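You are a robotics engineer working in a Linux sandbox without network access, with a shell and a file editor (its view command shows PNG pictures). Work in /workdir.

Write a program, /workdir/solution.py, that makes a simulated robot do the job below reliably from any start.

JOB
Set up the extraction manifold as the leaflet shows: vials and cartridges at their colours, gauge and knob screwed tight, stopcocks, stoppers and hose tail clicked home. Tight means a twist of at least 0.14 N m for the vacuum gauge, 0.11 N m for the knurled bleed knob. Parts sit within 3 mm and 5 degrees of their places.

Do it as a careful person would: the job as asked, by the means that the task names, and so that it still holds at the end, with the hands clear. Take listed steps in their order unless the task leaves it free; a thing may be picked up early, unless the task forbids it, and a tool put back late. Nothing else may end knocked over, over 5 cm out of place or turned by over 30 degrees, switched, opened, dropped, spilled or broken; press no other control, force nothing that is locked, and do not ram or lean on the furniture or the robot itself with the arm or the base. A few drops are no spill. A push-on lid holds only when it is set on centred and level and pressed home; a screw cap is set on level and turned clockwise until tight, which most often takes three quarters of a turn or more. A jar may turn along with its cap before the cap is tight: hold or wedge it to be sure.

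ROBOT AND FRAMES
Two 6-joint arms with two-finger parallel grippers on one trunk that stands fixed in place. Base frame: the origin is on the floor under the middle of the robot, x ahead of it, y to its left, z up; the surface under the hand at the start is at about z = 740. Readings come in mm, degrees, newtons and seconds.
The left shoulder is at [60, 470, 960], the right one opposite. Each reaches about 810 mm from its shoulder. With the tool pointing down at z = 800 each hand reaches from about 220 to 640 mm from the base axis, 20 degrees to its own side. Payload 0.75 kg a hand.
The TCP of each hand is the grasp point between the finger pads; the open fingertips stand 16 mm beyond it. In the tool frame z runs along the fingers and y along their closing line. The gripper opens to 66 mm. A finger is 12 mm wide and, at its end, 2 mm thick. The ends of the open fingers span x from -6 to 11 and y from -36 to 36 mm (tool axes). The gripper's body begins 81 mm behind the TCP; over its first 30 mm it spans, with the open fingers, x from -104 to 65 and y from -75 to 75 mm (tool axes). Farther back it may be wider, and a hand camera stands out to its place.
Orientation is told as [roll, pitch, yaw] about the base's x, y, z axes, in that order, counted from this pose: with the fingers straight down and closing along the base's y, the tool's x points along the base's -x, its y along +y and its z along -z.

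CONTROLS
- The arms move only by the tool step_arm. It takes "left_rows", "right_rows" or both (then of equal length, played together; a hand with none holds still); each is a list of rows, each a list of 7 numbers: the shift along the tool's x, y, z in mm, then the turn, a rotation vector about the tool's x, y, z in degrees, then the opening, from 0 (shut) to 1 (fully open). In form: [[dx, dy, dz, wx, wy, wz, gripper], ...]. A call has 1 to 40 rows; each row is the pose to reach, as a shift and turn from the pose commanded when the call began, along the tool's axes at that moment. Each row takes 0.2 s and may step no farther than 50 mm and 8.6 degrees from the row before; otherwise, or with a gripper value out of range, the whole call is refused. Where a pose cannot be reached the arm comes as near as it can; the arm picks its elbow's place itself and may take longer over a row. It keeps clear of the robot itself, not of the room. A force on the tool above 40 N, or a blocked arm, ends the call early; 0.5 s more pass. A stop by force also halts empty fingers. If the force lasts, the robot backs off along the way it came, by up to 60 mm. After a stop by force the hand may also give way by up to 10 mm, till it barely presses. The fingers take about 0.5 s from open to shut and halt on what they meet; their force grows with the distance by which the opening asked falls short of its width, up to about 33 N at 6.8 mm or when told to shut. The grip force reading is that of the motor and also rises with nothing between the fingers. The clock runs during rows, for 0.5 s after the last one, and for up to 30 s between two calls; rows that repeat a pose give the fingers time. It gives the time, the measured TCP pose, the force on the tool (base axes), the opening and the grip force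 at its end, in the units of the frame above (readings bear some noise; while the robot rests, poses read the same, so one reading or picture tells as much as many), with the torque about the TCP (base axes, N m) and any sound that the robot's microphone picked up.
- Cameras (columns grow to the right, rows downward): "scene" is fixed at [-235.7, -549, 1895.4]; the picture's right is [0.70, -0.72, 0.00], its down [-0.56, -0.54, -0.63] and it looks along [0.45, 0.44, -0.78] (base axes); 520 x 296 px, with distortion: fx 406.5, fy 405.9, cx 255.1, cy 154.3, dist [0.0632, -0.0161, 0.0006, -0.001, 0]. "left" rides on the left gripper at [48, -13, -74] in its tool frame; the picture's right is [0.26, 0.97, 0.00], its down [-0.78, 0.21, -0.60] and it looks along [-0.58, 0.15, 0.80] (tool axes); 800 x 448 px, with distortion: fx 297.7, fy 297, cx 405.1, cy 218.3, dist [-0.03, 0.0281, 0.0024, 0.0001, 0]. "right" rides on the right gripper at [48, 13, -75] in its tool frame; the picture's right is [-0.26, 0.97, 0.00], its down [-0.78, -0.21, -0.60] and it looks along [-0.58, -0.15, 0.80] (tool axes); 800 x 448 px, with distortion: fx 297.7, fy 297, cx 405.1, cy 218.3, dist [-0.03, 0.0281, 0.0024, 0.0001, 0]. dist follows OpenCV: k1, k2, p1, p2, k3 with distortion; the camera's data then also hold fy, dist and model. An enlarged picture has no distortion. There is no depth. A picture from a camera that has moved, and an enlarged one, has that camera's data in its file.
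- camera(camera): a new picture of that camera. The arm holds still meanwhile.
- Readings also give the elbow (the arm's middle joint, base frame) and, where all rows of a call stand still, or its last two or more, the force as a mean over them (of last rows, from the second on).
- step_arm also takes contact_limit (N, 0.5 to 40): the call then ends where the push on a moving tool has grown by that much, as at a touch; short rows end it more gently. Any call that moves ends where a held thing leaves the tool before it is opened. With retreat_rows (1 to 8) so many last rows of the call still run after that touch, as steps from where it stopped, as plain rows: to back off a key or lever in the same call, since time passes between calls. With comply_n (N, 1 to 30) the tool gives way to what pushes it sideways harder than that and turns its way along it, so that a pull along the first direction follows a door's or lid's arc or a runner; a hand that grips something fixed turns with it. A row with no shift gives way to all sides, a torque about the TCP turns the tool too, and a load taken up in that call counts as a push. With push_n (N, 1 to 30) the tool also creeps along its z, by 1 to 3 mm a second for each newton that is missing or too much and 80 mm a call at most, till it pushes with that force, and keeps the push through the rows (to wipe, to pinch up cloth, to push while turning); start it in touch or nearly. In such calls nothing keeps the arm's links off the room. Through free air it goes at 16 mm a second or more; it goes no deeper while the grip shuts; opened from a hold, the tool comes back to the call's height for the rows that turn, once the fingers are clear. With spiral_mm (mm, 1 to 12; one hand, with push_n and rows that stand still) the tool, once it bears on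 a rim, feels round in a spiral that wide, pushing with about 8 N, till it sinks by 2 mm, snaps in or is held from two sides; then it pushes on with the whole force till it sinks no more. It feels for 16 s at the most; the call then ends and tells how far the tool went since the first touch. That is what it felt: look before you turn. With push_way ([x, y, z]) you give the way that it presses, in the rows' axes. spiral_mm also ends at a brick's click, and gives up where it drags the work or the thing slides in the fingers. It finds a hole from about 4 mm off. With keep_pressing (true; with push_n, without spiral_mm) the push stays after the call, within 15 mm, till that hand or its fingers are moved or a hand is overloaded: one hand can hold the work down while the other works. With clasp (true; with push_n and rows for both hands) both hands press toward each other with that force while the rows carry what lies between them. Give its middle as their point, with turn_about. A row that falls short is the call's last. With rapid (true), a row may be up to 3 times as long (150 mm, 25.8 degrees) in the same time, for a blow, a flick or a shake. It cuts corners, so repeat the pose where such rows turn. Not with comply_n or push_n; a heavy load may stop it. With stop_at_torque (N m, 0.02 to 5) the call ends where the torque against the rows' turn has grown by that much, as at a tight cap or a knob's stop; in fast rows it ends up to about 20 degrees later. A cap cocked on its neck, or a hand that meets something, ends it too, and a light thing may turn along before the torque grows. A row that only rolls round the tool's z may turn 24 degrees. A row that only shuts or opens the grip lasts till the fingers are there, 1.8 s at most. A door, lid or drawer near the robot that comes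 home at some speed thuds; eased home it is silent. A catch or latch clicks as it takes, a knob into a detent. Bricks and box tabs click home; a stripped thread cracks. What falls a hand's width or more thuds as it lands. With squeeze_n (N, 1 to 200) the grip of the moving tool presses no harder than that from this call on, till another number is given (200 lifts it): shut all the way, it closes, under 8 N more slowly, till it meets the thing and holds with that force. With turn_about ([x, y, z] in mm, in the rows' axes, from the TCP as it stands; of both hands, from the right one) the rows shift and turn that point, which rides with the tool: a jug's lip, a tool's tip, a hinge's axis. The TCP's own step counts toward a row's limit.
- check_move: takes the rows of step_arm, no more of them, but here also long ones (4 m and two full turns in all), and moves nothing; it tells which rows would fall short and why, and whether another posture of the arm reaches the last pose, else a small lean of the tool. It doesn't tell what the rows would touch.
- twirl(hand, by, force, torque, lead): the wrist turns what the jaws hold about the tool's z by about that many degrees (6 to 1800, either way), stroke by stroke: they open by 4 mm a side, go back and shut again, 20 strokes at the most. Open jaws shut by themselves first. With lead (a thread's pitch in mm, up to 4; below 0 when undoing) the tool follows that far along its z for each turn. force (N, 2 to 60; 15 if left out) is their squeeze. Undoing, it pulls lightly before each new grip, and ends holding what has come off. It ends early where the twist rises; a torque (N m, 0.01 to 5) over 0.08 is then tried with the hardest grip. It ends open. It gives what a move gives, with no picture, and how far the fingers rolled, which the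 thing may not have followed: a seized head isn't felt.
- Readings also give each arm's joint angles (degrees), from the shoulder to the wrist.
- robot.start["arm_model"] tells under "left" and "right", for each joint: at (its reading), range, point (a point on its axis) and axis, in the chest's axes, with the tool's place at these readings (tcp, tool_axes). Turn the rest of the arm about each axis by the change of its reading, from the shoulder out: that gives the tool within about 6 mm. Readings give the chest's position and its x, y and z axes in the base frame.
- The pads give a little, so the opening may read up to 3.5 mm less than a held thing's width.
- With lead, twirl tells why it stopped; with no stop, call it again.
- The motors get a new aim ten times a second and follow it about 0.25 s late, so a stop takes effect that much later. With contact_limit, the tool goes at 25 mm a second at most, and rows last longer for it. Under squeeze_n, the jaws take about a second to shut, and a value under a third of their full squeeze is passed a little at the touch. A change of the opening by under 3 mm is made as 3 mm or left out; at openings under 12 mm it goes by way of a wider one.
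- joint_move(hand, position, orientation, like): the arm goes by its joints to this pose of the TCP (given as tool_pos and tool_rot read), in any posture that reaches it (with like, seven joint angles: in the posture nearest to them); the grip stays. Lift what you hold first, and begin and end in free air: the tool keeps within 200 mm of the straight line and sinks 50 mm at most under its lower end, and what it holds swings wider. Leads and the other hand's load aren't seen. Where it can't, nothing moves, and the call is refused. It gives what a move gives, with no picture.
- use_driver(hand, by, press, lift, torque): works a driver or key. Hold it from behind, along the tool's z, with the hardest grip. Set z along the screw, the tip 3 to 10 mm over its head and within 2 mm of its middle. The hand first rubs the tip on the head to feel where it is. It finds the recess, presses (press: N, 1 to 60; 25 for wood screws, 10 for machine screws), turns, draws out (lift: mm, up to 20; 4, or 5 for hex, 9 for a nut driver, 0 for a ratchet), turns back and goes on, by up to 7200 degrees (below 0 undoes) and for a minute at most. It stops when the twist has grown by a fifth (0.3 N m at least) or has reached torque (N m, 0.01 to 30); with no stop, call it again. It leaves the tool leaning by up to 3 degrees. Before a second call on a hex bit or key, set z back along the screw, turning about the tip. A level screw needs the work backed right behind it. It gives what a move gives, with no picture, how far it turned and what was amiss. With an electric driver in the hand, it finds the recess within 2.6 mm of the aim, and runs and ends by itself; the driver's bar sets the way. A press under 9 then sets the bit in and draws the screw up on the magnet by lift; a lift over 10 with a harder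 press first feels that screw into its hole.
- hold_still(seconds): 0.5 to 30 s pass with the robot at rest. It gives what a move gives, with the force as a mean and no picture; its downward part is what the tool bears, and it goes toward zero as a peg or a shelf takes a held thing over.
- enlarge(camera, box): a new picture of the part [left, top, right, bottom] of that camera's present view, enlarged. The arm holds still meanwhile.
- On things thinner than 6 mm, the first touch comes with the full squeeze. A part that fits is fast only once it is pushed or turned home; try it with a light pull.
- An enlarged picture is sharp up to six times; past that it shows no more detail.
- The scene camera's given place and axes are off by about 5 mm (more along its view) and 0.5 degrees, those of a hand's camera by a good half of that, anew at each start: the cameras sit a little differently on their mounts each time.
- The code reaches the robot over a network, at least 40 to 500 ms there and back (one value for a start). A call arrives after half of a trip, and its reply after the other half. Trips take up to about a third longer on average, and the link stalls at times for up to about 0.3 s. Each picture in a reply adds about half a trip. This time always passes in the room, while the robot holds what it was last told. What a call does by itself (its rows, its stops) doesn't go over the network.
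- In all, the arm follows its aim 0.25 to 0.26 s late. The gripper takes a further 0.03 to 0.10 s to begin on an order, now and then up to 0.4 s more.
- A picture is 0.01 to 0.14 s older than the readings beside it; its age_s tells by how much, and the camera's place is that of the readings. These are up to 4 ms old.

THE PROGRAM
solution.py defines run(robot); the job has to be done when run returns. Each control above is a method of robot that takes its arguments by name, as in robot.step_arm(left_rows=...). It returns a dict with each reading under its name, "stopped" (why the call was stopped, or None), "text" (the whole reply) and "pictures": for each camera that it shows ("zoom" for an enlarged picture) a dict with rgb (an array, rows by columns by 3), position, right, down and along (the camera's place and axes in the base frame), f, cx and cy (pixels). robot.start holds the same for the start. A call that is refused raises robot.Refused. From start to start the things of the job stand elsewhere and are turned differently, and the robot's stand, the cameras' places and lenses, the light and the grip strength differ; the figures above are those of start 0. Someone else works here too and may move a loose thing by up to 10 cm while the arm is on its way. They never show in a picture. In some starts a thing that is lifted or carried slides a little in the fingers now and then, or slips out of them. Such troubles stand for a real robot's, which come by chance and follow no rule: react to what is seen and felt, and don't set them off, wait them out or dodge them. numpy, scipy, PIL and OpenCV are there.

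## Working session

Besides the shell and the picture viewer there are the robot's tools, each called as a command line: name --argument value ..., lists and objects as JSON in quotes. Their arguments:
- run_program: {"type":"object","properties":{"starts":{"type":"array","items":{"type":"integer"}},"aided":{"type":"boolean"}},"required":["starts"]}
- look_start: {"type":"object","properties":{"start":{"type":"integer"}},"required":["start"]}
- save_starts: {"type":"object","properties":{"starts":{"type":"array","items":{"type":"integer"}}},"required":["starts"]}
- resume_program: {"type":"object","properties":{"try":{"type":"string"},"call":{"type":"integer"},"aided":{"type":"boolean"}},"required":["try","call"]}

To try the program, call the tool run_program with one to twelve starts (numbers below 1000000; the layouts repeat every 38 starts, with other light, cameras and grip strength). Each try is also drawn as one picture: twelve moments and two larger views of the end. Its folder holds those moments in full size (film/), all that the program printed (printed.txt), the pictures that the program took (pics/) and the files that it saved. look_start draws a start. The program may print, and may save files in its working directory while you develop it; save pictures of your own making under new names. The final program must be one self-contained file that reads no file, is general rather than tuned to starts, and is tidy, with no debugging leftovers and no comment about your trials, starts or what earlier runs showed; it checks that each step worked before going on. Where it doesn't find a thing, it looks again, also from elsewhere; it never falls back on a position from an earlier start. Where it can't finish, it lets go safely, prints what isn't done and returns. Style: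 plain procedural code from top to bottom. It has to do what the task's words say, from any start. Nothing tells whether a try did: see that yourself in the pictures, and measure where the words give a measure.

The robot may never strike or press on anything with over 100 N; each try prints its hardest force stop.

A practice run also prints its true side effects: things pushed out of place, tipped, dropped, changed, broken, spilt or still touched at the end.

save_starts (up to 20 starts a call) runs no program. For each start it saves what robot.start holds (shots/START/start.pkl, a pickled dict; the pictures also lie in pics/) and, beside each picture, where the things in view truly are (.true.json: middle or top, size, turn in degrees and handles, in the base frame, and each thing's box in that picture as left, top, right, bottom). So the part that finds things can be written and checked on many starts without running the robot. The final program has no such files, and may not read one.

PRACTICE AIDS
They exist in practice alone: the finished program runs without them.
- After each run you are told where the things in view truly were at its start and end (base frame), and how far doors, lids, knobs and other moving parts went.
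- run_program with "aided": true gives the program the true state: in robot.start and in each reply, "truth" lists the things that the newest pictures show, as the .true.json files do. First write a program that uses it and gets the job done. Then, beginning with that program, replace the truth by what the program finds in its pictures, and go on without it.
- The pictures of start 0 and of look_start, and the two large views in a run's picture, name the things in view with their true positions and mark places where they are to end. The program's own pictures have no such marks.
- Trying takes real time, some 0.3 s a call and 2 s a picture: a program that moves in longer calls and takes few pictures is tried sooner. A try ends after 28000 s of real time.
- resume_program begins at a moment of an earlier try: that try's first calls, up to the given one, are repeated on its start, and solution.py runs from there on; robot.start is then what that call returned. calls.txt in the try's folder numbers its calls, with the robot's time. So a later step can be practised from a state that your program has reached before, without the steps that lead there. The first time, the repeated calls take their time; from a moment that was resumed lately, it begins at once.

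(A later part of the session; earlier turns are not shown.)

```bash
cd /workdir; cat src/65_room.py; sed -n 1,158p src/20_shapes.py
```

```text
# ------------------------------------------------------------------ keeping clear

FAR, TIP_BALLS = 60., 64
HAND_BODY = np.array([*[(x, y, -97, 17) for x in (-14, 18) for y in range(-60, 61, 20)],
                      *[(x, y, z, 19) for x in (-45, -68, -91) for y in (-10, 10) for z in (-100, -130)],
                      (48, -13, -82, 17), (48, 13, -82, 17), (30, 0, -110, 22),
                      (0, 0, -130, 42), (0, 0, -165, 42), (0, 0, -200, 38)], float)
STAND = Record(T=np.eye(4), shape=[block(600, 1400, 0, 835, (-115, 0)),
                                   *[block(300, 200, 835, 915, (10, y)) for y in (-470, 470)],
                                   *[drum(None, (70, 915), (70, 1000), at=(60, y)) for y in (-470, 470)]])
WALL = Record(T=np.eye(4), shape=[block(200, 3000, 0, 1300, (980, 0))])


@lru_cache(64)
def hand_balls(width):
    """Balls (x, y, z, radius) that cover the gripper, in the tool's frame."""
    balls = []
    for z in (16.5, 11, 4, -4, -13, -24, -36, -46, -57, -68, -79):
        x0, x1, y0, y1 = (np.interp(-z, [-16.5, 38, 46, 57, 68, 80], sizes) for sizes in (
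            [-2.7, -21.3, -24, -26, -28, -28], [7.2, 18, 26, 34, 28, 26], [0, 5, 6, 6, 6, 6], [1.7, 25.7, 28, 31, 33, 33]))
        section = lattice(x1 - x0, y1 - y0, 3 if z > -10 else 4, 2, ((x0 + x1) / 2, (width + y0 + y1) / 2))
        balls += [(x, side * y, z, 0) for x, y in section for side in (-1, 1)]
    return np.vstack([balls, HAND_BODY])


def thing_balls(thing):
    """Balls that cover a thing, in its own frame."""
    balls = []
    for p in thing.shape:
        if p.solid and p.round:
            radius = min(p.half[0], p.half[2] + 3)
            rim = CIRCLE[::6] * (p.half[0] - radius) if p.half[0] > radius + 1 else np.zeros((1, 2))
            balls += [(*(p.middle[:2] + at), z, radius) for at in rim for z in np.linspace(p.low, p.high, 2 + int(p.half[2] / 8))]
        elif p.solid:
            outline = lattice(*2 * p.half[:2], *(2 + p.half[:2] // 8).astype(int), p.middle[:2], rim=True)
            balls += [(*at, z, 0) for at in outline for z in (p.low, p.high)]
    return np.array(balls)


def distance_to(thing, X):
    """Signed distance from points (n x 3) to a thing."""
    X = apply(inv(thing.T), X).astype(np.float32)
    least = np.full(len(X), 1e3, np.float32)
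    for p in thing.shape:
        if p.solid:
            x, y, z = abs(X - p.middle.astype(np.float32)).T
            if p.round:
                flat = np.hypot(x, y) - p.half[0]
            else:
                x, y = x - p.half[0], y - p.half[1]
                flat = np.hypot(x.clip(0), y.clip(0)) + np.maximum(x, y).clip(None, 0)
            z = z - p.half[2]
            least = np.minimum(least, np.hypot(flat.clip(0), z.clip(0)) + np.maximum(flat, z).clip(None, 0))
    return least


def bounds(thing):
    least, most = np.min([p.least for p in thing.shape], 0), np.max([p.most for p in thing.shape], 0)
    middle, half = apply(thing.T, (least + most) / 2), abs(thing.T[:3, :3]) @ (most - least) / 2
    return middle - half, middle + half


def clearance(X, radii, things, floor=TABLE):
    """For each set of balls (n x m x 3), its least distance from the things and the table, up to FAR."""
    radii = np.broadcast_to(np.float32(radii), X.shape[1])
    X = np.ascontiguousarray(np.moveaxis(X, 2, 0), np.float32)
    lowest, highest = (X - radii).min(2).T, (X + radii).max(2).T
    least = np.minimum(lowest[:, 2] - floor, FAR)
    for thing in things:
        low, high = np.float32(bounds(thing))
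        sets = np.flatnonzero(np.maximum(low - highest, lowest - high).max(1) < least)
        Y = X[:, sets]
        apart = (abs(Y - (low + high)[:, None, None] / 2) - (high - low)[:, None, None] / 2).max(0) - radii
        near = apart < least[sets, None]
        if near.any():
            apart[~near] = FAR
            apart[near] = distance_to(thing, Y[:, near].T) - radii[near.nonzero()[1]]
            least[sets] = np.minimum(least[sets], apart.min(1))
    return least


def obstacles(*but):
    held = [h.thing for h in S.held.values() if h]
    return [t for t in [STAND, WALL, *S.unknown, *S.things] if not any(t is b for b in [*but, *held])]


def arm_balls(hand, q, width=None, laden=True):
    """Balls that cover the forearm, the hand and what it holds: their middles (n x m x 3) and radii."""
    balls = hand_balls(S.width[hand] if width is None else width)
    held = S.held[hand]
    if held and laden:
        own = thing_balls(held.thing)
        balls = np.vstack([balls, np.c_[apply(held.grip, own[:, :3]), own[:, 3]]])
    points, _, T = chain(hand, q + joint_errors(hand, q))
    share = np.linspace(0, .85, 6)[:, None]
    forearm = points[:, 2:3] * (1 - share) + points[:, 3:4] * share
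    return np.concatenate([apply(T, balls[:, :3]), forearm], 1), np.r_[balls[:, 3], np.full(6, 36.)]


def room_at(hand, q, but=(), width=None, laden=True, split=False):
    """How much room the arm has at each of the joint angles q (n x 6); if split, the fingertips and the rest."""
    X, radii = arm_balls(hand, q, width, laden)
    things = obstacles(*but)
    tips, room = clearance(X[:, :TIP_BALLS], 0, things), clearance(X[:, TIP_BALLS:], radii[TIP_BALLS:], things)
    X, radii = X[:, ::4], radii[::4]
    points = chain(hand, q)[0]
    upper, offset = (points[:, 2] - points[:, 1])[:, None], X[:, :-2] - points[:, 1:2]
    share = np.clip(dot(offset, upper) / dot(upper, upper), 0, 1)[..., None]
    room = np.minimum(room, (norm(offset - share * upper) - radii[:-2]).min(1) - 45)
    Y, others = arm_balls(OTHER[hand], S.q[OTHER[hand]][None])
    Y, others = Y[0, ::5], others[::5]
    if not split and (np.maximum(Y.min(0) - X.max((0, 1)), X.min((0, 1)) - Y.max(0)) < 200).all():
        apart = np.sqrt(np.maximum(dot(X, X)[..., None] + dot(Y, Y) - 2 * X @ Y.T, 0)) - radii[:, None] - others
        room = np.minimum(room, apart.min((1, 2)) - 40)
    return (tips, room) if split else np.minimum(tips, room)


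def raised(hand, q, height):
    """Joint angles with the tool up to so much higher, drawn in toward the shoulder where it must be."""
    T = forward(hand, q)
    inward = unit((SHOULDER[hand] - T[:3, 3]) * [1, 1, 0])
    for up, back in ((1, 0), (1, .3), (1, .6), (.6, .6), (.3, .6)):
        higher = backward(hand, shift(*height * (up * EZ + back * inward)) @ T)
        if leeway(higher) > 0:
            return higher
    return q


def find_way(hand, goal, width, margin=22.):
    """Waypoints through free air from where the arm is to the goal."""
    start = S.q[hand]
    ends = room_at(hand, np.array([start, goal]), width=width)
    tips = true_tool(hand, np.array([start, goal]))[:, :3, 3]
    cruising = TABLE + (0 if S.held[hand] else 130)  # an empty hand passes over all that may have been moved

    def free(a, b):
        q = np.linspace(a, b, 3 + int(abs(b - a) @ [20, 20, 16, 9, 9, 5]))
        path = true_tool(hand, q)[:, None, :3, 3]
        if (path[:, 0, 2] < np.minimum(cruising, (tips[:, 2] - 20 + norm((path - tips)[..., :2])).min(1))).any():
            return False
        return (room_at(hand, q, width=width) >= np.minimum(margin, (ends - 2.5 + .2 * norm(path - tips)).min(1))).all()

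    if free(start, goal):
        return [goal]
    for height in (50, 110, 180, 260):
        first, last = raised(hand, start, height), raised(hand, goal, height)
        for way in ([start, first, goal], [start, last, goal], [start, first, last, goal]):
            if all(free(a, b) for a, b in zip(way[:-1], way[1:])):
                return way[1:]
    trees = [[[start]], [[goal]]]
    for turn_number in range(400):
        tree, other = trees[turn_number % 2], trees[1 - turn_number % 2]
        lure = np.clip((start + goal) / 2 + S.random.normal(size=6) * [.5, .5, .4, .5, .5, .9] - [0, .3, 0, 0, 0, 0], JOINT_LOW, JOINT_HIGH)
        branch = min(tree, key=lambda b: norm(b[-1] - lure))
        step = branch[-1] + (lure - branch[-1]) * min(1, S.random.uniform(.15, .8) / norm(lure - branch[-1]))
        if free(branch[-1], step):
            tree.append(branch + [step])
            meeting = min(other, key=lambda b: norm(b[-1] - step))
            if free(step, meeting[-1]):
                way = tree[-1] + meeting[::-1]
                return (way[::-1] if turn_number % 2 else way)[1:]
    raise Trouble(f"no free way for the {hand} arm")


def travel(hand, goal, opening=None, **pace):
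    if leeway(goal) < -3 * DEG:
        raise Trouble(f"out of the {hand} arm's reach")
    resync(hand)
    reply = follow(hand, np.array(find_way(hand, goal, max(S.width[hand], opening or 0))), opening=opening, **pace)
    if reply["stopped"]:
        raise Trouble(f"the {hand} arm was stopped on its way: {reply['stopped']}")


# ------------------------------------------------------------------ the shapes of things

TABLE = 740.
COLOUR_PLACES = {"red": -84., "yellow": -40., "green": 40., "blue": 84.}
CIRCLE = 1.002 * np.stack([np.cos(np.arange(36) * 10 * DEG), np.sin(np.arange(36) * 10 * DEG)], 1)


def piece(stuff, *layers):
    """A convex piece of one material (None: not looked for), spanned by outlines (n x 2) at heights."""
    points = np.vstack([np.c_[outline, np.full(len(outline), z)] for outline, z in layers])
    least, most = points.min(0), points.max(0)
    return Record(stuff=stuff, points=points, low=least[2], high=most[2], least=least, most=most, middle=(least + most) / 2,
                  half=(most - least) / 2, round=len(layers[0][0]) == len(CIRCLE), solid=most[2] > least[2])


def hollow(outline):
    """A piece that is seen but not touched."""
    outline.solid = False
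    return outline


def drum(stuff, *profile, at=(0, 0)):
    """A round piece from pairs of radius and height."""
    return piece(stuff, *[(CIRCLE * radius + at, z) for radius, z in profile])


def oblong(length, width, at=(0, 0), corner=0.):
    signs = np.array([[1, 1], [-1, 1], [-1, -1], [1, -1]])
    if corner == 0:
        return signs * [length / 2, width / 2] + at
    arc = CIRCLE[0:10:3] * corner + [length / 2 - corner, width / 2 - corner]
    return np.vstack([arc * s for s in signs]) + at


def finger(side, width):
    """One finger of a gripper that is so far open, in the tool's frame: its blade and its knuckle."""
    def layer(x0, x1, y0, y1, z):
        return oblong(x1 - x0, y1 - y0, ((x0 + x1) / 2, side * (width + y0 + y1) / 2)), z
    waist = layer(-21.3, 18, 5, 25.7, -38)
    knuckle = [layer(-26, 21.6 + 12 * np.cos(a), 6, 31, -57 - 12 * np.sin(a)) for a in np.arange(-3, 3) * .5]
    return [piece("black", layer(-2.7, 7.2, -.1, 1.7, 16.5), waist), piece("black", layer(-21.3, 10, 5, 25.7, -38), *knuckle)]


def bevelled(stuff, length, width, low, high, bevel, corner=0., at=(0, 0)):
    inner, outer = oblong(length - 2 * bevel, width - 2 * bevel, at, corner), oblong(length, width, at, corner)
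    return piece(stuff, (inner, low), (outer, low + bevel), (outer, high - bevel), (inner, high))


def colour_squares(length, width, y, z):
    return [piece(colour, (oblong(length, width, (x, y)), z)) for colour, x in COLOUR_PLACES.items()]


def block(length, width, low, high, at=(0, 0), stuff=None):
    return piece(stuff, (oblong(length, width, at), low), (oblong(length, width, at), high))


def lattice(length, width, columns, rows, at=(0, 0), rim=False):
    points = np.stack(np.meshgrid(np.linspace(-.5, .5, columns), np.linspace(-.5, .5, rows)), -1).reshape(-1, 2)
    return points[(abs(points).max(1) > .49) | (not rim)] * [length, width] + at


PORTS = {colour: (x, 0.) for colour, x in COLOUR_PLACES.items()}
SPARE_PORTS = [(-62., 36.), (62., 36.)]
STUDS = {"gauge": (180.3, 28.2), "knob": (162.3, -32.), "hose tail": (208.3, -32.)}
TRAY_HOLES = [(x, y) for y in (90, 30) for x in (-66, -22, 22, 66)] + [(-66, -30), (-22, -30)]
TRAY_PEGS = [(50, -75), (-66, -88), (-16, -88)]
TRAY_TOP, BLOCK_TOP, RIM, COVER_TOP, COVER_UNDERSIDE, PORT_TOP, CARRIER_TOP = 18., 40., 115., 38., 26., 48., 42.


def spigot(stuff, length):
    return drum(stuff, (1.5, 0), (2.35, .9), (2.35, length))


def cartridge(colour):
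    return [drum(colour, (11.2, 44), (11.2, 70)), drum("milky", (3, 10), (11, 12.5), (11, 44)), spigot("milky", 10),
            drum("clear", (11, 70), (11, 83.8)), drum("clear", (13.5, 83.8), (13.5, 85))]


def vial(colour):
    return [drum(colour, (14.3, 43), (14.3, 77)), drum("clear", (14, 0), (14, 43)), drum("clear", (14, 77), (14, 92))]


SHAPES = {
    "chamber": [piece("block", *[(oblong(107.4 - 2 * b, 109.6 - 2 * b, (174.5, 0), 1.5), z) for b, z in ((0, .3), (0, 37.2), (2.9, 40))]),
                *[drum("brass", (3.8, BLOCK_TOP), (3.8, 49.5), (2.5, 50.9), at=STUDS[k]) for k in ("gauge", "knob")],
                drum("clear", (2.9, BLOCK_TOP), (2.9, 48.5), (1.9, 49.5), at=STUDS["hose tail"]),
                hollow(bevelled("clear", 240, 110, .5, 114.4, 1.1, 4.5)),
                block(240, 110, 0, 8), *[block(240, 8, 0, RIM, (0, y)) for y in (-51, 51)],
                *[block(8, 110, 0, RIM, (x, 0)) for x in (-116, 116)]],
    "cover": [bevelled("white", 240, 110, COVER_UNDERSIDE, COVER_TOP, 1.8), *colour_squares(26, 24, -36, COVER_TOP + .1),
              drum("black", (11.9, COVER_TOP + .2), (11.9, 61.5), (9.5, 64)),
              *[drum("hole", (2.6, COVER_TOP + 8.7), at=at) for at in [*PORTS.values(), *SPARE_PORTS]],
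              *[drum(None, (6, COVER_TOP), (6, PORT_TOP), at=at) for at in [*PORTS.values(), *SPARE_PORTS]],
              block(220, 90, 0, COVER_UNDERSIDE)],
    "carrier": [bevelled("white", 220, 90, CARRIER_TOP - .8, CARRIER_TOP, .3, 6), *colour_squares(26, 18, -31, CARRIER_TOP + .01),
                drum("pale", (9, CARRIER_TOP + .02), (9, 94), (7, 96)), block(220, 90, 0, CARRIER_TOP)],
    "tray": [bevelled("tray", 180, 240, 3.6, TRAY_TOP, .1, 8), *[drum("black", (3.05, TRAY_TOP - 1.2), at=at) for at in TRAY_HOLES],
             block(180, 240, 0, 4),
             *[drum(None, (3, TRAY_TOP), (3, TRAY_TOP + 10), at=at) for at in TRAY_PEGS]],
    "leaflet": [block(420, 297, -1, 0, stuff="pale"), block(420, 297, -70, -1)],
    "stopcock": [drum("milky", (6, 8), (6, 37.3), (5.2, 38.1)), spigot("milky", 8), bevelled("orange", 5.65, 6, 13.9, 20.35, .8, at=(0, -8.8)),
                 bevelled("orange", 4.1, 3.25, 9, 27, .6, at=(0, -12.23))],
    "stopper": [drum("black", (6.47, 8), (6.47, 24.45), (4.95, 26)), spigot("black", 8)],
    "hose tail": [drum("clear", (7.2, 0), (8, .8), (8, 13.6), (7.2, 14.4)), drum("clear", (4, 14.4), (4, 20.3)),
                  *[drum("clear", (5, z), (3.5, z + 5.9)) for z in (20.3, 26.2, 32.1)], drum("hole", (1.95, 38.01))],
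    "knob": [drum("brass", (12.2, 12), (13, 12.8), (13, 22.9), (12, 24)), drum("brass", (8.4, 0), (8.95, .55), (8.95, 12))],
    "gauge": [drum("black", (22, 15.6), (22, 35.7), (20.7, 37)), drum("pale", (19.55, 37.01)), drum("brass", (8.1, 0), (8.1, 15.6))],
    **{colour + " cartridge": cartridge(colour) for colour in COLOUR_PLACES},
    **{colour + " vial": vial(colour) for colour in COLOUR_PLACES},
}
LEAFLET_LEAN = about(0, 63 * DEG)
# What the large things look like from above: groups of material, weight, height and points.
PATTERNS = {
    "chamber": [("block", 1, BLOCK_TOP, lattice(70, 85, 4, 4, (178, 0))),
                ("table", .7, BLOCK_TOP, np.r_[lattice(70, 150, 3, 2, (180, 0)), lattice(0, 80, 1, 3, (248, 0))]),
                ("brass", .4, BLOCK_TOP + 7, [STUDS["gauge"]]), ("brass", .4, BLOCK_TOP + 7, [STUDS["knob"]]),
                ("glass", .3, 60, lattice(180, 60, 4, 2))],
    "cover": [("white", 1, COVER_TOP, lattice(225, 98, 6, 3, rim=True)),
              ("white", -1, COVER_TOP, lattice(270, 140, 6, 3, rim=True)), ("black", .4, 55, [(0, 0)]),
              *[(colour, .4, COVER_TOP, [(x, -36)]) for colour, x in COLOUR_PLACES.items()]],
    "carrier": [("white", 1, CARRIER_TOP, lattice(208, 78, 6, 3, rim=True)),
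                ("white", -1, CARRIER_TOP, lattice(245, 115, 6, 3, rim=True)), ("black", -.8, 55, [(0, 0)]),
                *[(colour, .4, CARRIER_TOP, [(x, -31)]) for colour, x in COLOUR_PLACES.items()]],
    "tray": [("tray", 1, TRAY_TOP, lattice(160, 220, 5, 6)), ("table", .7, TRAY_TOP, lattice(215, 275, 5, 6, rim=True))],
    "leaflet": [*[("pale", .25, 132.3 + y * np.sin(63 * DEG), lattice(400, 0, 9, 1, (0, y * np.cos(63 * DEG))))
                  for y in (-138, -70, 30, 138)],
                ("table", .5, 0, lattice(400, 0, 9, 1, (0, -82))), ("pale", -.4, 30, lattice(450, 0, 2, 1, (0, -52)))],
}


def rest(kind, name, tilt, roll=0., sunk=0.):
    """A way for a part to rest: its pose over the spot below its middle, with its top leaning toward x."""
    R = about(1, tilt * DEG) @ about(2, roll * DEG)
    X = np.vstack([p.points for p in SHAPES[kind]]) @ R.T
    middle = R @ [0, 0, HEIGHT[kind] / 2]
    return Record(name=name, T=pose(R, [-middle[0], -middle[1], -X[:, 2].min() - sunk]), sunk=sunk,
                  round=tilt in (0, 180) and kind != "stopcock")


def family(kind):
    return kind.split()[-1] if kind.split()[0] in COLOUR_PLACES else kind


PLATES = ("chamber", "tray", "cover", "carrier")
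HEIGHT = {kind: max(p.high for p in shape) for kind, shape in SHAPES.items()}
STANCES = {
    "vial": [("upright", 0), ("lying", 90)],
    "cartridge": [("upright", 0), ("plugged", 0, 0, 10), ("lying", 88.3), ("inverted", 180)],
    "stopcock": [("plugged", 0, 0, 8), ("lying", 90, 19), ("lying", 90, 161)],
    "stopper": [("plugged", 0, 0, 8), ("lying", 90), ("inverted", 180)],
    "gauge": [("upright", 0), ("inverted", 180), ("leaning", 50), ("lying", 90)],
    "knob": [("upright", 0), ("inverted", 180), ("lying", 90), ("leaning", 67)],
    "hose tail": [("upright", 0), ("lying", 90), ("leaning", 97)],
}
RESTS = {kind: [rest(kind, *stance) for stance in STANCES[family(kind)]] for kind in SHAPES if family(kind) in STANCES}
PART_COUNTS = {kind: {"stopcock": 4, "stopper": 2}.get(kind, 1) for kind in RESTS}
```

```bash
cd /workdir; cat tools/live.py tools/mock.py tools/brief.sh tools/nt.sh tools/show.py; cat tools/t_ch.py
```

```text
"""dev harness for live experiments"""
import sys; sys.path.insert(0,'/workdir/tools')
from lib import *
import lib, resource
LIMIT=[5000]; LOG=[]; ECHO[0]=False
class Rec:
    def __init__(s,robot): s.r=robot; s.start=robot.start; s.Refused=robot.Refused
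    def __getattr__(s,k):
        def f(**kw):
            t=time.time(); r=getattr(s.r,k)(**kw)
            LOG.append((k,kw,{a:b for a,b in r.items() if a!='pictures'},time.time()-t)); CLOCK[0]=r.get('time_s',CLOCK[0])
            x=' | '.join(l for l in r.get('text','').split('\n') if l and not l.startswith(('left_','right_','chest','truth','time_s','left joints allow','right joints allow','stops so far')))
            if CLOCK[0]>LIMIT[0]: raise RuntimeError('dev time limit')
            if x and k not in('camera','enlarge'): note('   >>',len(LOG),k,x[:400])
            return r
        return f
def save(**extra): pickle.dump(dict(log=LOG,**extra),open('log.pkl','wb'))
def extra_text(r): return ' | '.join(l for l in r['text'].split('\n') if not l.startswith(('left_','right_','chest','truth')))
ALL=[]
_take=take_view
def _logged(*a,**k):
    v=_take(*a,**k); v.n=len(ALL); v.tag=getattr(S,'tag',''); v.truth=LOG[-1][2].get('truth')
    d={a:b for a,b in v.__dict__.items() if a not in('rgb','hidden','maps','blank')}; os.makedirs('views',exist_ok=True); cv2.imwrite(f'views/{v.n}.png',np.dstack([v.rgb,v.blank]),[cv2.IMWRITE_PNG_COMPRESSION,1]); d['T']={id(t):(t.kind,t.T) for t in S.things}; d['held']=S.held[v.hand] and (S.held[v.hand].thing.kind,S.held[v.hand].grip); d['t']=CLOCK[0]; d['call']=len(LOG); ALL.append(d); return v
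lib.take_view=take_view=_logged
def dump(**extra):
    st={k:v for k,v in S.__dict__.items() if k not in('robot','views','likeness')}
    pickle.dump(dict(log=LOG,views=ALL,state=st,kept=[v.n for v in S.views],truth=S.robot.start.get('truth'),**extra),open('log.pkl','wb'))
def truth_of(name): return [o for o in S.robot.start['truth'] if name in o['name']]

def all_truth():
    T={}
    for r in [S.robot.start]+[l[2] for l in LOG]:
        for o in r.get('truth') or []: T[(o['name'],*o['centre'])]=o
    return list(T.values())
def guarded(fn):
    import traceback
    def run(robot):
        try: fn(Rec(robot))
        except Exception: print("".join(traceback.format_exc().splitlines(True)[-1:])); note(traceback.format_exc())
        print('cpu',round(time.process_time()),'calls',len(LOG),'MB',resource.getrusage(0).ru_maxrss//1000); dump()
    return run
def start_no(): return int(os.getcwd().split('start')[-1])
def warm(robot,run):
    begin(robot)
    st=pickle.load(open(f'/workdir/runs/{run}_start{start_no()}/log.pkl','rb'))['state']
    for k in('errors','things','sightings','calibrated','doubt','unknown','table_top'): setattr(S,k,st[k])
    for h in HANDS: learn_colours(h,st['gain'][h])
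    for t in S.things: t.shape=SHAPES[t.kind] if t.kind in SHAPES else t.shape; t.tried=[]; t.home=None; t.sure=t.fast=t.handle_seen=False; t.turned=0.; t.tamped=0
MOCK='/tmp/m_start' in os.getcwd()
def save_warm(name='W'):
    os.makedirs(f'/workdir/runs/{name}_start{start_no()}',exist_ok=True)
    pickle.dump(dict(state={k:v for k,v in S.__dict__.items() if k not in('robot','views','likeness')},views=[],kept=[],truth=None),open(f'/workdir/runs/{name}_start{start_no()}/log.pkl','wb'))
"""dev: a kinematic stand-in for the robot, to catch plain errors"""
import sys; sys.path.insert(0,'/workdir/tools')
from lib import *
class Mock:
    class Refused(Exception): pass
    def __init__(s,n):
        s.start=pickle.load(open(f'/workdir/shots/{n}/start.pkl','rb')); s.t=0; s.n=0
        s.q={h:joint_reading(s.start,h) for h in HANDS}; s.aim=dict(s.q); s.w={h:66. for h in HANDS}; s.stop={h:7.8 for h in HANDS}
    def reply(s):
        r=dict(time_s=s.t,stopped=None,text='',pictures={})
        for h in HANDS:
            T=forward(h,s.q[h]); r[h+'_tool_pos']=T[:3,3].round(1); r[h+'_tool_rot']=Rotation.from_matrix(T[:3,:3]@TOOL_DOWN).as_euler('xyz',degrees=True).round(1)
            r[h+'_joint angles']=np.insert(s.q[h]/joint_signs(h),2,0).round(1); r[h+'_width']=s.w[h]; r[h+'_contact_force']=[0,0,0]; r[h+'_torque']=[0,0,.4*(hasattr(s,'thing') and s.thing.kind in THREADS and S.opening[h]==0 and s.thing.turned>2*np.pi*THREADS[s.thing.kind].turns-.3)]; r[h+'_grasp_force']=0
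        return r
    def go(s,h,aim):
        s.aim[h]=aim; sag,fr=lag(h,s.q[h]); s.q[h]=np.clip(s.q[h],aim-sag-fr,aim-sag+fr); s.t+=.2
    def step_arm(s,left_rows=None,right_rows=None,**k):
        text=''
        if 'stop_at_torque' in k and s.thing.turned>2*np.pi*THREADS[s.thing.kind].turns-.3: s.t+=1; return {**s.reply(),'stopped':'torque'}
        for h,rows in(('left',left_rows),('right',right_rows)):
            if rows is None: continue
            assert 1<=len(rows)<=40; T0=forward(h,s.aim[h]); rows=np.array(rows,float); d=np.diff(np.vstack([np.zeros(7),rows]),axis=0)
            assert np.isfinite(rows).all() and norm(d[:,:3]).max()<=50 and norm(d[:,3:6]).max()<=8.6 and 0<=rows[:,6].min() and rows[:,6].max()<=1
            for r in rows:
                a=backward_near(h,T0@nudge(r[:6]*[1,1,1,DEG,DEG,DEG]),s.aim[h])
                if not np.isfinite(a).all(): text='out of reach'; break
                s.go(h,a); s.w[h]=r[6]*66 if r[6]>0 else s.stop[h]
        s.t+=.8; s.n+='stop_at_torque' in k
        return {**s.reply(),'text':text,'stopped':None}
    def joint_move(s,hand,position,orientation,like=None):
        s.go(hand,backward_near(hand,pose(Rotation.from_euler('xyz',orientation,degrees=True).as_matrix()@TOOL_DOWN,position),s.q[hand])); return s.reply()
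    def hold_still(s,seconds): s.t+=seconds; return s.reply()
    def twirl(s,**k): return s.reply()
    def check_move(s,**k): return s.reply()
    def camera(s,camera,name=None,z=1):
        p=dict(s.start['pictures'][camera]); T=forward(camera,s.q[camera])@S.given_mount[camera]; s.t+=.6
        p.update(position=T[:3,3],right=T[:3,0],down=T[:3,1],along=T[:3,2]); return {'pictures':{name or camera:p}}
    def enlarge(s,camera,box):
        assert 0<=box[0]<box[2]<=800 and 0<=box[1]<box[3]<=448,box
        return s.camera(camera,'zoom')
if __name__=='__main__':
    n=int(sys.argv[1]); os.makedirs(f'/tmp/m_start{n}',exist_ok=True); os.chdir(f'/tmp/m_start{n}'); os.system('rm -f notes.txt')
    G={}; exec(compile(open('/workdir/solution.py').read(),'solution.py','exec'),G); m=Mock(n); import lib
    _reach=lib.reach_for
    def reach_for(thing,move): m.thing=thing; m.stop[move.hand]=2*move.radius-1; return _reach(thing,move)
    lib.reach_for=reach_for; _refit=lib.refit; _plate=lib.refit_plate; _insp=lib.inspect; _press=lib.press; _grip=lib.check_grip
    def refit(hand,thing): T=thing.T; _refit(hand,thing); thing.T=T; return True
    def refit_plate(v,p,*a): T=p.T; _plate(v,p,*a); lib.move_plate(p,T); return True
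    def inspect(k,p,e,t=None): _insp(k,p,e,t); return Record(T=t.T,mode=t.mode,rating=1.)
    def press(*a): _press(*a); S.heard+='snap'
    def check_grip(h): g=S.held[h].grip; _grip(h); S.held[h].grip=g; S.held[h].thing.handle_seen=True; return True
    lib.refit=refit; lib.refit_plate=refit_plate; lib.inspect=inspect; lib.press=press; lib.check_grip=check_grip
    G['run'](m); print('mock time',round(m.t))
#!/bin/bash
# brief.sh RUN_startN [extra grep pattern]: the main events
grep -e '!!' -e DONE -e 'stopped in' -e 'left the tool' -e 'heard: [^s]' -e '   missed' -e ' plan ' -e '^[0-9]* stroke' -e '^[0-9]* tamp' -e Error ${2:+-e "$2"} /workdir/runs/$1/notes.txt | grep -v 'raise Run' | sed 's/; the commanded pose is now the measured one//; s/stopped in row [0-9]* ([a-z]* hand)://; s/step_arm//; s/ height / h/; s/ grip [0-9.]* take [0-9.]*//; s/direct [0-9.inf]*//; s/ False//; s/array//; s/\.00//; s/  */ /g' | cut -c1-${W:-135} | awk '/^[0-9]* missed/{m=m" "$3; next} {if(m)printf " missed"m";"; m=""; k=$0; sub(/^[0-9]* /,"",k); if(k==last){printf "*"; next}; last=k; if($2=="DONE")print " -> "$1; else printf " %s;",$0} END{print ""}'
#!/bin/bash
awk -v a=$2 -v b=$3 '$1>=a && $1<=b' /workdir/runs/$1/notes.txt | sed 's/  */ /g; s/\[ /[/g; s/; the commanded pose is now the measured one//' | cut -c1-${4:-150}
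"""dev: show.py [cN] [o] RUN n n n ... : a sheet of logged views (o: with believed outlines); without numbers a list; tN = first view at/after time N"""
import sys; sys.path.insert(0,'/workdir/tools')
from lib import *
os.system('rm -f /workdir/v/m.png'); ims=[]; labels=[]; args=sys.argv[1:]; cols=3; over=False
for a in args:
    if 'start' in a:
        D,V=restore(a,[]); run=a
        if a==args[-1]:
            for d in D['views']: print(d['n'],d['hand'][0],round(d['t']),d['tag'],round(d['f']/298,1),end='; ')
    elif a[0]=='c': cols=int(a[1:])
    elif a=='o': over=True
    else:
        if a[0]=='t': lo,_,hi=a[1:].partition('-'); ns=[v.n for v in V if float(lo)-.5<=v.t<=float(hi or lo)+.5]
        elif '-' in a: ns=range(int(a.split('-')[0]),int(a.split('-')[1])+1)
        else: ns=[int(a)]
        for n in ns:
            v=V[n]; im=cv2.imread(f'/workdir/runs/{run}/views/{n}.png',-1); v.rgb=im[...,:3].copy(); im=im[...,2::-1].copy()
            if over:
                for k,T in v.T.values():
                    for _,_,uv in paint(v,inv(camera_of(v))@T,SHAPES[k])[1]: cv2.polylines(im,[np.rint(uv.clip(-1e4,1e4)*16).astype(np.int32)],True,(0,255,0),1,cv2.LINE_AA,4)
            ims.append(im); labels.append(f"{run[:3]}/{run.split('start')[1]} #{n} t{v.t:.0f} {v.tag}")
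if ims: w=min(800,1600//cols); sheet(ims,cols,w,int(w*.56),labels=labels)
import sys; sys.path.insert(0,'/workdir/tools')
from lib import *
import collections
R=collections.defaultdict(list); rng=np.random.default_rng(0)
ends=np.array([[-112,0,115],[112,0,115.]])
for run in ['028_start2','028_start4','028_start6','028_start13','028_start16','028_start17','027_start9','027_start10','027_start11']:
    D,V=restore(run,range(50)); st=pickle.load(open(f'/workdir/runs/W_{run[4:]}/log.pkl','rb'))['state']; S.__dict__.update(st)
    for t in S.things: t.shape=SHAPES[t.kind]
    ch=known('chamber')[0]; ref=ch.T; good=[]
    for v in V[:50]:
        X=apply(inv(camera_of(v)),apply(ref,[0,0,100]))
        if v.tag=='' and 60<X[2] and norm(X)<400 and not look_up(v.hidden,pixels(v,X[None]),1)[0]: good.append(masked(v,things_before(v,ch)))
    if len(good)<3: print(run,len(good)); continue
    for trial in range(8):
        vs=[good[k] for k in rng.permutation(len(good))[:3]]; T0=ref@level(*rng.normal(0,3,2),0,rng.normal(0,1.2)*DEG)
        def fit(vs,doubt,T0=T0,n=5,play=0):
            C=[camera_of(v) for v in vs]; first=np.clip(max((doubt+1)*v.f/norm(middle_of(ch)-c[:3,3]) for v,c in zip(vs,C)),6,40)
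            return fit_shape(vs,C,ch.shape,T0,spread(T0,[doubt,doubt,1.2],[.3,.3,doubt/2]),np.geomspace(first,2,n),play)
        def err(f): return abs(apply(inv(ref)@f.T,ends)-ends)[:,:2].max()
        R['1v d3'].append(err(fit(vs[:1],3))); R['1v d10'].append(err(fit(vs[:1],10)))
        R['3v d3'].append(err(fit(vs,3,play=.5))); R['3v d10'].append(err(fit(vs,10,play=.5))); R['2v d10'].append(err(fit(vs[:2],10,play=.5)))
        f=fit(vs,10,play=.5); R['3v d10 x2'].append(err(fit(vs,8,f.T,play=.5)))
for k,e in R.items(): print(k,np.percentile(e,[50,75,90,97,100]))
```

```bash
cd /workdir; for s in 4 17; do echo "== $s"; bash tools/brief.sh 028_start$s | cut -c1-900 | head -6; done; grep -n "plan carrier" runs/028_start4/notes.txt runs/028_start17/notes.txt | cut -c1-120; grep -n "def fit_shape" -A62 src/30_views.py
```

```text
== 4
 337 plan hose tail left tilt -90 h3.50 total 18.03 ('leaning', ([243., 35., 750.])); 412 plan hose tail left tilt -60 h11 total 8.83 ; -> 461
 461 plan knob left tilt 20 h20 total 3.67 ; missed 4.21; 518 stroke knob left 8.81 90 -20; -> 837
 837 plan gauge right tilt 0 h23.40 total 5.28 ('upright', ([298., -26., 740.])); 880 plan gauge left tilt 0 h23.40 total 2.31 ; 934 stroke gauge left 4.52 285 0; -> 1078
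 1078 plan carrier left tilt 0 h71 total 1.70 ; missed 20.39; 1190 !! the carrier slipped out; 1221 !! the carrier is nowhere to be seen; 1223 plan carrier left tilt 0 h71 total 1.63 ; 1242 !! the carrier is not where it was; 1272 !! the carrier is nowhere to be seen; 1274 plan carrier left tilt 0 h76 total 2.27 ; 1284 !! the carrier is not where it was; 1312 !! the carrier is nowhere to be seen; 1314 plan carrier left tilt 0 h76 total 2.27 ; 1327 !! the carrier is not where it was; 1354 !! the carrier is nowhere to be seen; 1356 plan carrier left tilt 0 h76 total 2.48 ; 1366 !! the carrier is not where it was; 1392 !! the carrier is nowhere to be seen; 1392 !! STOP the carrier is nowhere to be seen;
== 17
 272 plan hose tail left tilt -60 h11 total 8.16 ; -> 318
 318 plan gauge right tilt 20 h23.40 total 5.43 ('upright', ([300., 79., 740.])); 336 !! the gauge is not where it was; 355 plan gauge right tilt 30 h28.20 total 5.35 ('upright', ([319., 102., 740.])); 402 plan gauge left tilt 0 h23.40 total 2.20 ; 446 stroke gauge left 4.65 285 0; -> 582
 582 plan knob left tilt 10 h20 total 3.40 ; missed 4.53; 639 stroke knob left 8.89 105 -20; -> 908
 908 plan carrier left tilt 0 h71 total 1.63 ; 948 >> 418 the force on the tool passed its limit at 48 N (the readings are from after the stop); 948 !! the left hand was stopped: the force on the tool passed its limit at 48 N (the readings are from after the stop); 952 !! no free way for the left arm;* 1005 !! the carrier is nowhere to be seen; 1006 plan carrier left tilt 0 h71 total 1.63 ; 1016 !! the carrier is not where it was; 1037 !! the carrier is nowhere to be seen; 1039 plan carrier left tilt 0 h76 total 2.18 ; 1050 !! the carrier is not where it was; 1073 !! the carrier is nowhere to be seen; 1075 plan carrier left tilt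 0 h76 total 2.27 ; 1088 !! the carrier is not where it was; 1109 !! the carrier is nowhere to be seen; 1109 !! STOP the carrier is nowhere to be seen;
runs/028_start4/notes.txt:255:1078 plan carrier left tilt 0 height 71.00 grip 0.63 take 1.04 total 1.70 direct 1.70 Fals
runs/028_start4/notes.txt:312:1223 plan carrier left tilt 0 height 71.00 grip 0.63 take 0.98 total 1.63 direct 1.63 Fals
runs/028_start4/notes.txt:331:1274 plan carrier left tilt 0 height 76.00 grip 0.68 take 1.03 total 2.27 direct 2.27 Fals
runs/028_start4/notes.txt:350:1314 plan carrier left tilt 0 height 76.00 grip 0.68 take 1.03 total 2.27 direct 2.27 Fals
runs/028_start4/notes.txt:369:1356 plan carrier left tilt 0 height 76.00 grip 0.68 take 1.39 total 2.48 direct 2.48 Fals
runs/028_start17/notes.txt:219:908 plan carrier left tilt 0 height 71.00 grip 0.63 take 0.98 total 1.63 direct 1.63 Fals
runs/028_start17/notes.txt:258:1006 plan carrier left tilt 0 height 71.00 grip 0.63 take 0.98 total 1.63 direct 1.63 Fal
runs/028_start17/notes.txt:276:1039 plan carrier left tilt 0 height 76.00 grip 0.68 take 1.09 total 2.18 direct 2.18 Fal
runs/028_start17/notes.txt:294:1075 plan carrier left tilt 0 height 76.00 grip 0.68 take 1.03 total 2.27 direct 2.27 Fal
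209:def fit_shape(views, cameras, shape, T, slack, reaches=(12, 6, 3, 2), play=0.):
210-    """Moves the pose T till the shape's edges meet those in the views.
211-
212-    slack (6 x 6) is the covariance of T, and play (mm) is by how much the views may disagree. Gives the pose, the share of the edges
213-    that agree with it in each view, and how firmly they hold it (6 x 6)."""
214-    first, prior, girth = T, np.linalg.inv(slack), shape[0].half[:2].max()
215-    for reach in reaches:
216-        found = [find_edges(v, inv(C) @ T, shape, reach) for v, C in zip(views, cameras)]
217-        for scale in (.6 * reach, .3 * reach, .18 * reach, .18 * reach):
218-            firmness, pull, shares, counts = np.zeros((6, 6)), np.zeros(6), [], []
219-            for v, C, edges in zip(views, cameras, found):
220-                miss, J = edge_equations(v, inv(C) @ T, edges)
221-                w = edges.weight / (1 + (miss / scale) ** 2) ** 1.5 / max(.6, .4 * reach) ** 2
222-                own, sight, blur = J.T @ (J * w[:, None]), apply(inv(T), C[:3, 3]), np.zeros((6, 6))
223-                blur[:3, :3] = np.eye(3) * (.6 * play) ** 2 + np.outer(sight, sight) * (.07 / girth) ** 2  # sizes are not exact
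224-                trust = np.linalg.inv(np.eye(6) + own @ blur)
225-                firmness += trust @ own
226-                pull += trust @ J.T @ (w * miss)
227-                shares.append((edges.weight * (abs(miss) < 1 + v.f / 900 + play * v.f / norm(T[:3, 3] - C[:3, 3]))).sum() / (len(miss) + 3))
228-                counts.append(len(miss))
229-            T = T @ nudge(np.linalg.solve(firmness + prior, pull - prior @ gap(first, T)))
230-    return Record(T=T, counts=np.array(counts), firmness=firmness,
231-                  share=np.dot(shares, counts) / (sum(counts) + 5))
232-
233-
234-def spread(T, place, angle, pivot=np.zeros(3)):
235-    """The covariance, in T's own axes, of shifts (mm) and turns about a pivot (degrees) along the axes that T is given in."""
236-    lever = np.eye(6)
237-    lever[:3, 3:] = np.cross(np.eye(3), pivot)
238-    R = lever @ np.kron(np.eye(2), T[:3, :3].T)
239-    return R @ np.diag(np.r_[np.broadcast_to(place, 3), np.broadcast_to(angle, 3) * DEG] ** 2) @ R.T
240-
241-
242-def masked(view, things):
243-    """The view with all that the things cover marked as hidden."""
244-    camera, hidden = inv(camera_of(view)), view.hidden
245-    for thing in things:
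246-        hidden = hidden | cv2.dilate(np.minimum(paint(view, camera @ thing.T, thing.shape)[0], 1), np.ones((9, 9), np.uint8))
247-    return Record(**{**vars(view), "hidden": hidden, "maps": {}})
```

```bash
cd /workdir; bash tools/nt.sh 028_start4 1078 1192 170; echo; bash tools/nt.sh 028_start17 905 952 170;  echo; grep -n "plan carrier" runs/028_start6/notes.txt | cut -c1-60
```

```text
1078 plate chamber 0.70 147 [0.38 -4.06 -1.48 0.3 -0.31 0.86] sd [0.44 0.57 0.74 0.12]
1078 DONE gauge
1078 slide 0.00 0.00 0 None
1078 off carrier [407.38 111.38 -8.03 0.38 0.18 174.65]
1078 plan carrier left tilt 0 height 71.00 grip 0.63 take 1.04 total 1.70 direct 1.70 False
1083 plate chamber 0.59 116 [1.56 -2.04 0.85 -0.22 0.04 -0.44] sd [0.21 0.93 0.46 0.2 ]
1092 plate carrier 0.85 318 [0.39 -0.22 0.11 -0.14 -0.19 0.01] sd [0.04 0.11 0.15 0.03]
1097 arrive [0.75 -0.09 1.13]
1099 closed 17.70 of 18 8.00
1100 closed 17.20 of 18 29.00
1103 grip carrier 0 0.94 359 [-0.35 -0.06 0.22] [0.01 0. 0.02]
1103 turn 0.64
1112 grip carrier 0 0.80 359 [-0.17 -0.01 -0. ] [0. -0.05 -0.02]
1116 arrive [0.59 -1.19 0.19]
1118 arrive [-1.03 1.83 -2.67]
1120 arrive [0.69 0.37 0.27]
1122 sink 0 [4.46 0.24 107.14] [7.3, -4.8, 8.2] 17.20
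1123 sink 0 [4.57 0.26 106.81] [3.6, -1.3, 7.1] 17.20
1125 sink 5 [4.9 -0.15 106.31] [1.6, 0.3, 7.8] 17.20
1126 sink 10 [4.94 2.57 100.97] [-4.0, 6.0, 7.5] 17.20
1131 grip carrier 0 0.11 362 [-3.44 -0.29 -0.45] [0.24 -2.48 0.05]
1131 plate chamber 0.54 133 [-0.73 -0.28 -0.29 0.16 0.07 1.13] sd [4.02 0.17 1.1 0.31]
1135 arrive [-32.34 -3.89 -45.18]
1138 arrive [-32.3 -3.83 -45.08]
1141 arrive [-32.05 -3.96 -44.74]
1144 arrive [-31.83 -4.08 -44.56]
1146 sink 0 [19.18 2.71 40.49] [9.8, -0.1, 8.8] 17.20
1147 sink 5 [19.05 2.82 40.58] [8.3, 3.0, 9.2] 17.20
1149 sink 10 [18.96 2.88 40.48] [7.1, 3.1, 13.8] 17.20
1152 arrive [-21.73 -0.09 -38.67]
1154 arrive [-21.72 -0.45 -38.07]
1157 arrive [-20.57 -0.46 -32.23]
1160 arrive [-20.35 -0.65 -31.86]
1162 sink 0 [17.44 2.06 29.95] [9.1, 1.4, 5.8] 14.60
1163 sink 5 [15.53 2.36 29.99] [10.8, -2.6, 7.3] 14.60
1165 sink 10 [15.5 2.42 29.9 ] [13.0, -4.1, 14.5] 14.60
1168 arrive [-16.5 -1.57 -26.38]
1170 arrive [-16.17 -1.4 -23.53]
1173 arrive [-14.58 -1.75 -21.17]
1175 arrive [-14.75 -2.25 -20.91]
1177 sink 0 [13.63 1.92 20.81] [14.4, -3.8, 10.7] 13.30
1179 sink 5 [13.16 2.28 20.78] [6.7, 1.2, 9.1] 13.30
1180 sink 10 [12.9 2.37 20.39] [14.6, -5.5, 15.7] 13.30
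1181 missed 20.39 [4.57 0.26 -0.19]
1190 grip carrier 0 0.15 361 [13.97 -0.35 -4.95] [0.38 9.16 1.25]
1190 !! the carrier slipped out

908 plate chamber 0.67 102 [0.34 0.45 -1.37 0.01 0.14 0.04] sd [0.65 0.83 1.44 0.21]
908 DONE knob
908 slide 0.00 0.00 0 None
908 off carrier [-206.55 -197.99 -7.07 -0.03 -0.17 12.93]
908 plan carrier left tilt 0 height 71.00 grip 0.63 take 0.98 total 1.63 direct 1.63 False
914 plate chamber 0.74 123 [-0.19 0.36 0.25 0.05 -0.33 -1.3 ] sd [0.17 0.75 0.42 0.12]
918 plate carrier 0.84 304 [0.42 0.23 -0.06 -0.05 -0.09 0. ] sd [0.05 0.12 0.15 0.03]
923 arrive [0.07 -0.12 -0.59]
925 closed 17.50 of 18 9.50
926 closed 17.10 of 18 32.90
928 grip carrier 0 0.92 336 [-0.16 -0.25 -0.17] [0.12 -0.17 -0.3 ]
928 turn 0.66
932 grip carrier 0 0.84 336 [0.05 0. 0.02] [-0.02 0.06 0.01]
936 arrive [1.71 -0.19 1.14]
938 arrive [-0.78 -0.36 0.57]
940 sink 0 [0.83 -1.13 107.88] [1.9, -1.9, 6.3] 17.10
941 sink 5 [0.14 -0.34 105.38] [0.0, -0.2, 8.9] 17.10
943 sink 0 [0.52 -1.13 103.58] [3.5, -3.2, 9.3] 17.10
944 sink 5 [-0.43 -0.77 102.08] [-5.8, 2.7, 8.2] 17.10
948 >> 418 step_arm stopped in row 14 (left hand): the force on the tool passed its limit at 48 N (the readings are from after the stop)
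948 !! the left hand was stopped: stopped in row 14 (left hand): the force on the tool passed its limit at 48 N (the readings are from after the stop)
952 turn 0.35
952 !! no free way for the left arm

237:1018 plan carrier left tilt 10 height 76.00 grip 0.68 ta
```

```bash
cd /workdir; python tools/show.py c2 o 028_start4 t1078 t1083 t1112 028_start17 t914 >/dev/null; time python tools/t_ch.py
```

```text
028_start2 1
027_start11 2
1v d3 [1.04 1.43 4.59 7.43 8.57]
1v d10 [0.9  1.27 1.89 2.75 2.96]
3v d3 [0.67 1.04 2.19 6.77 8.06]
3v d10 [0.59 0.72 0.98 1.44 1.47]
2v d10 [0.67 0.87 1.39 2.08 2.1 ]
3v d10 x2 [0.59 0.76 1.23 1.64 1.89]
real	0m44.328s
user	0m40.863s
sys	0m0.664s
```

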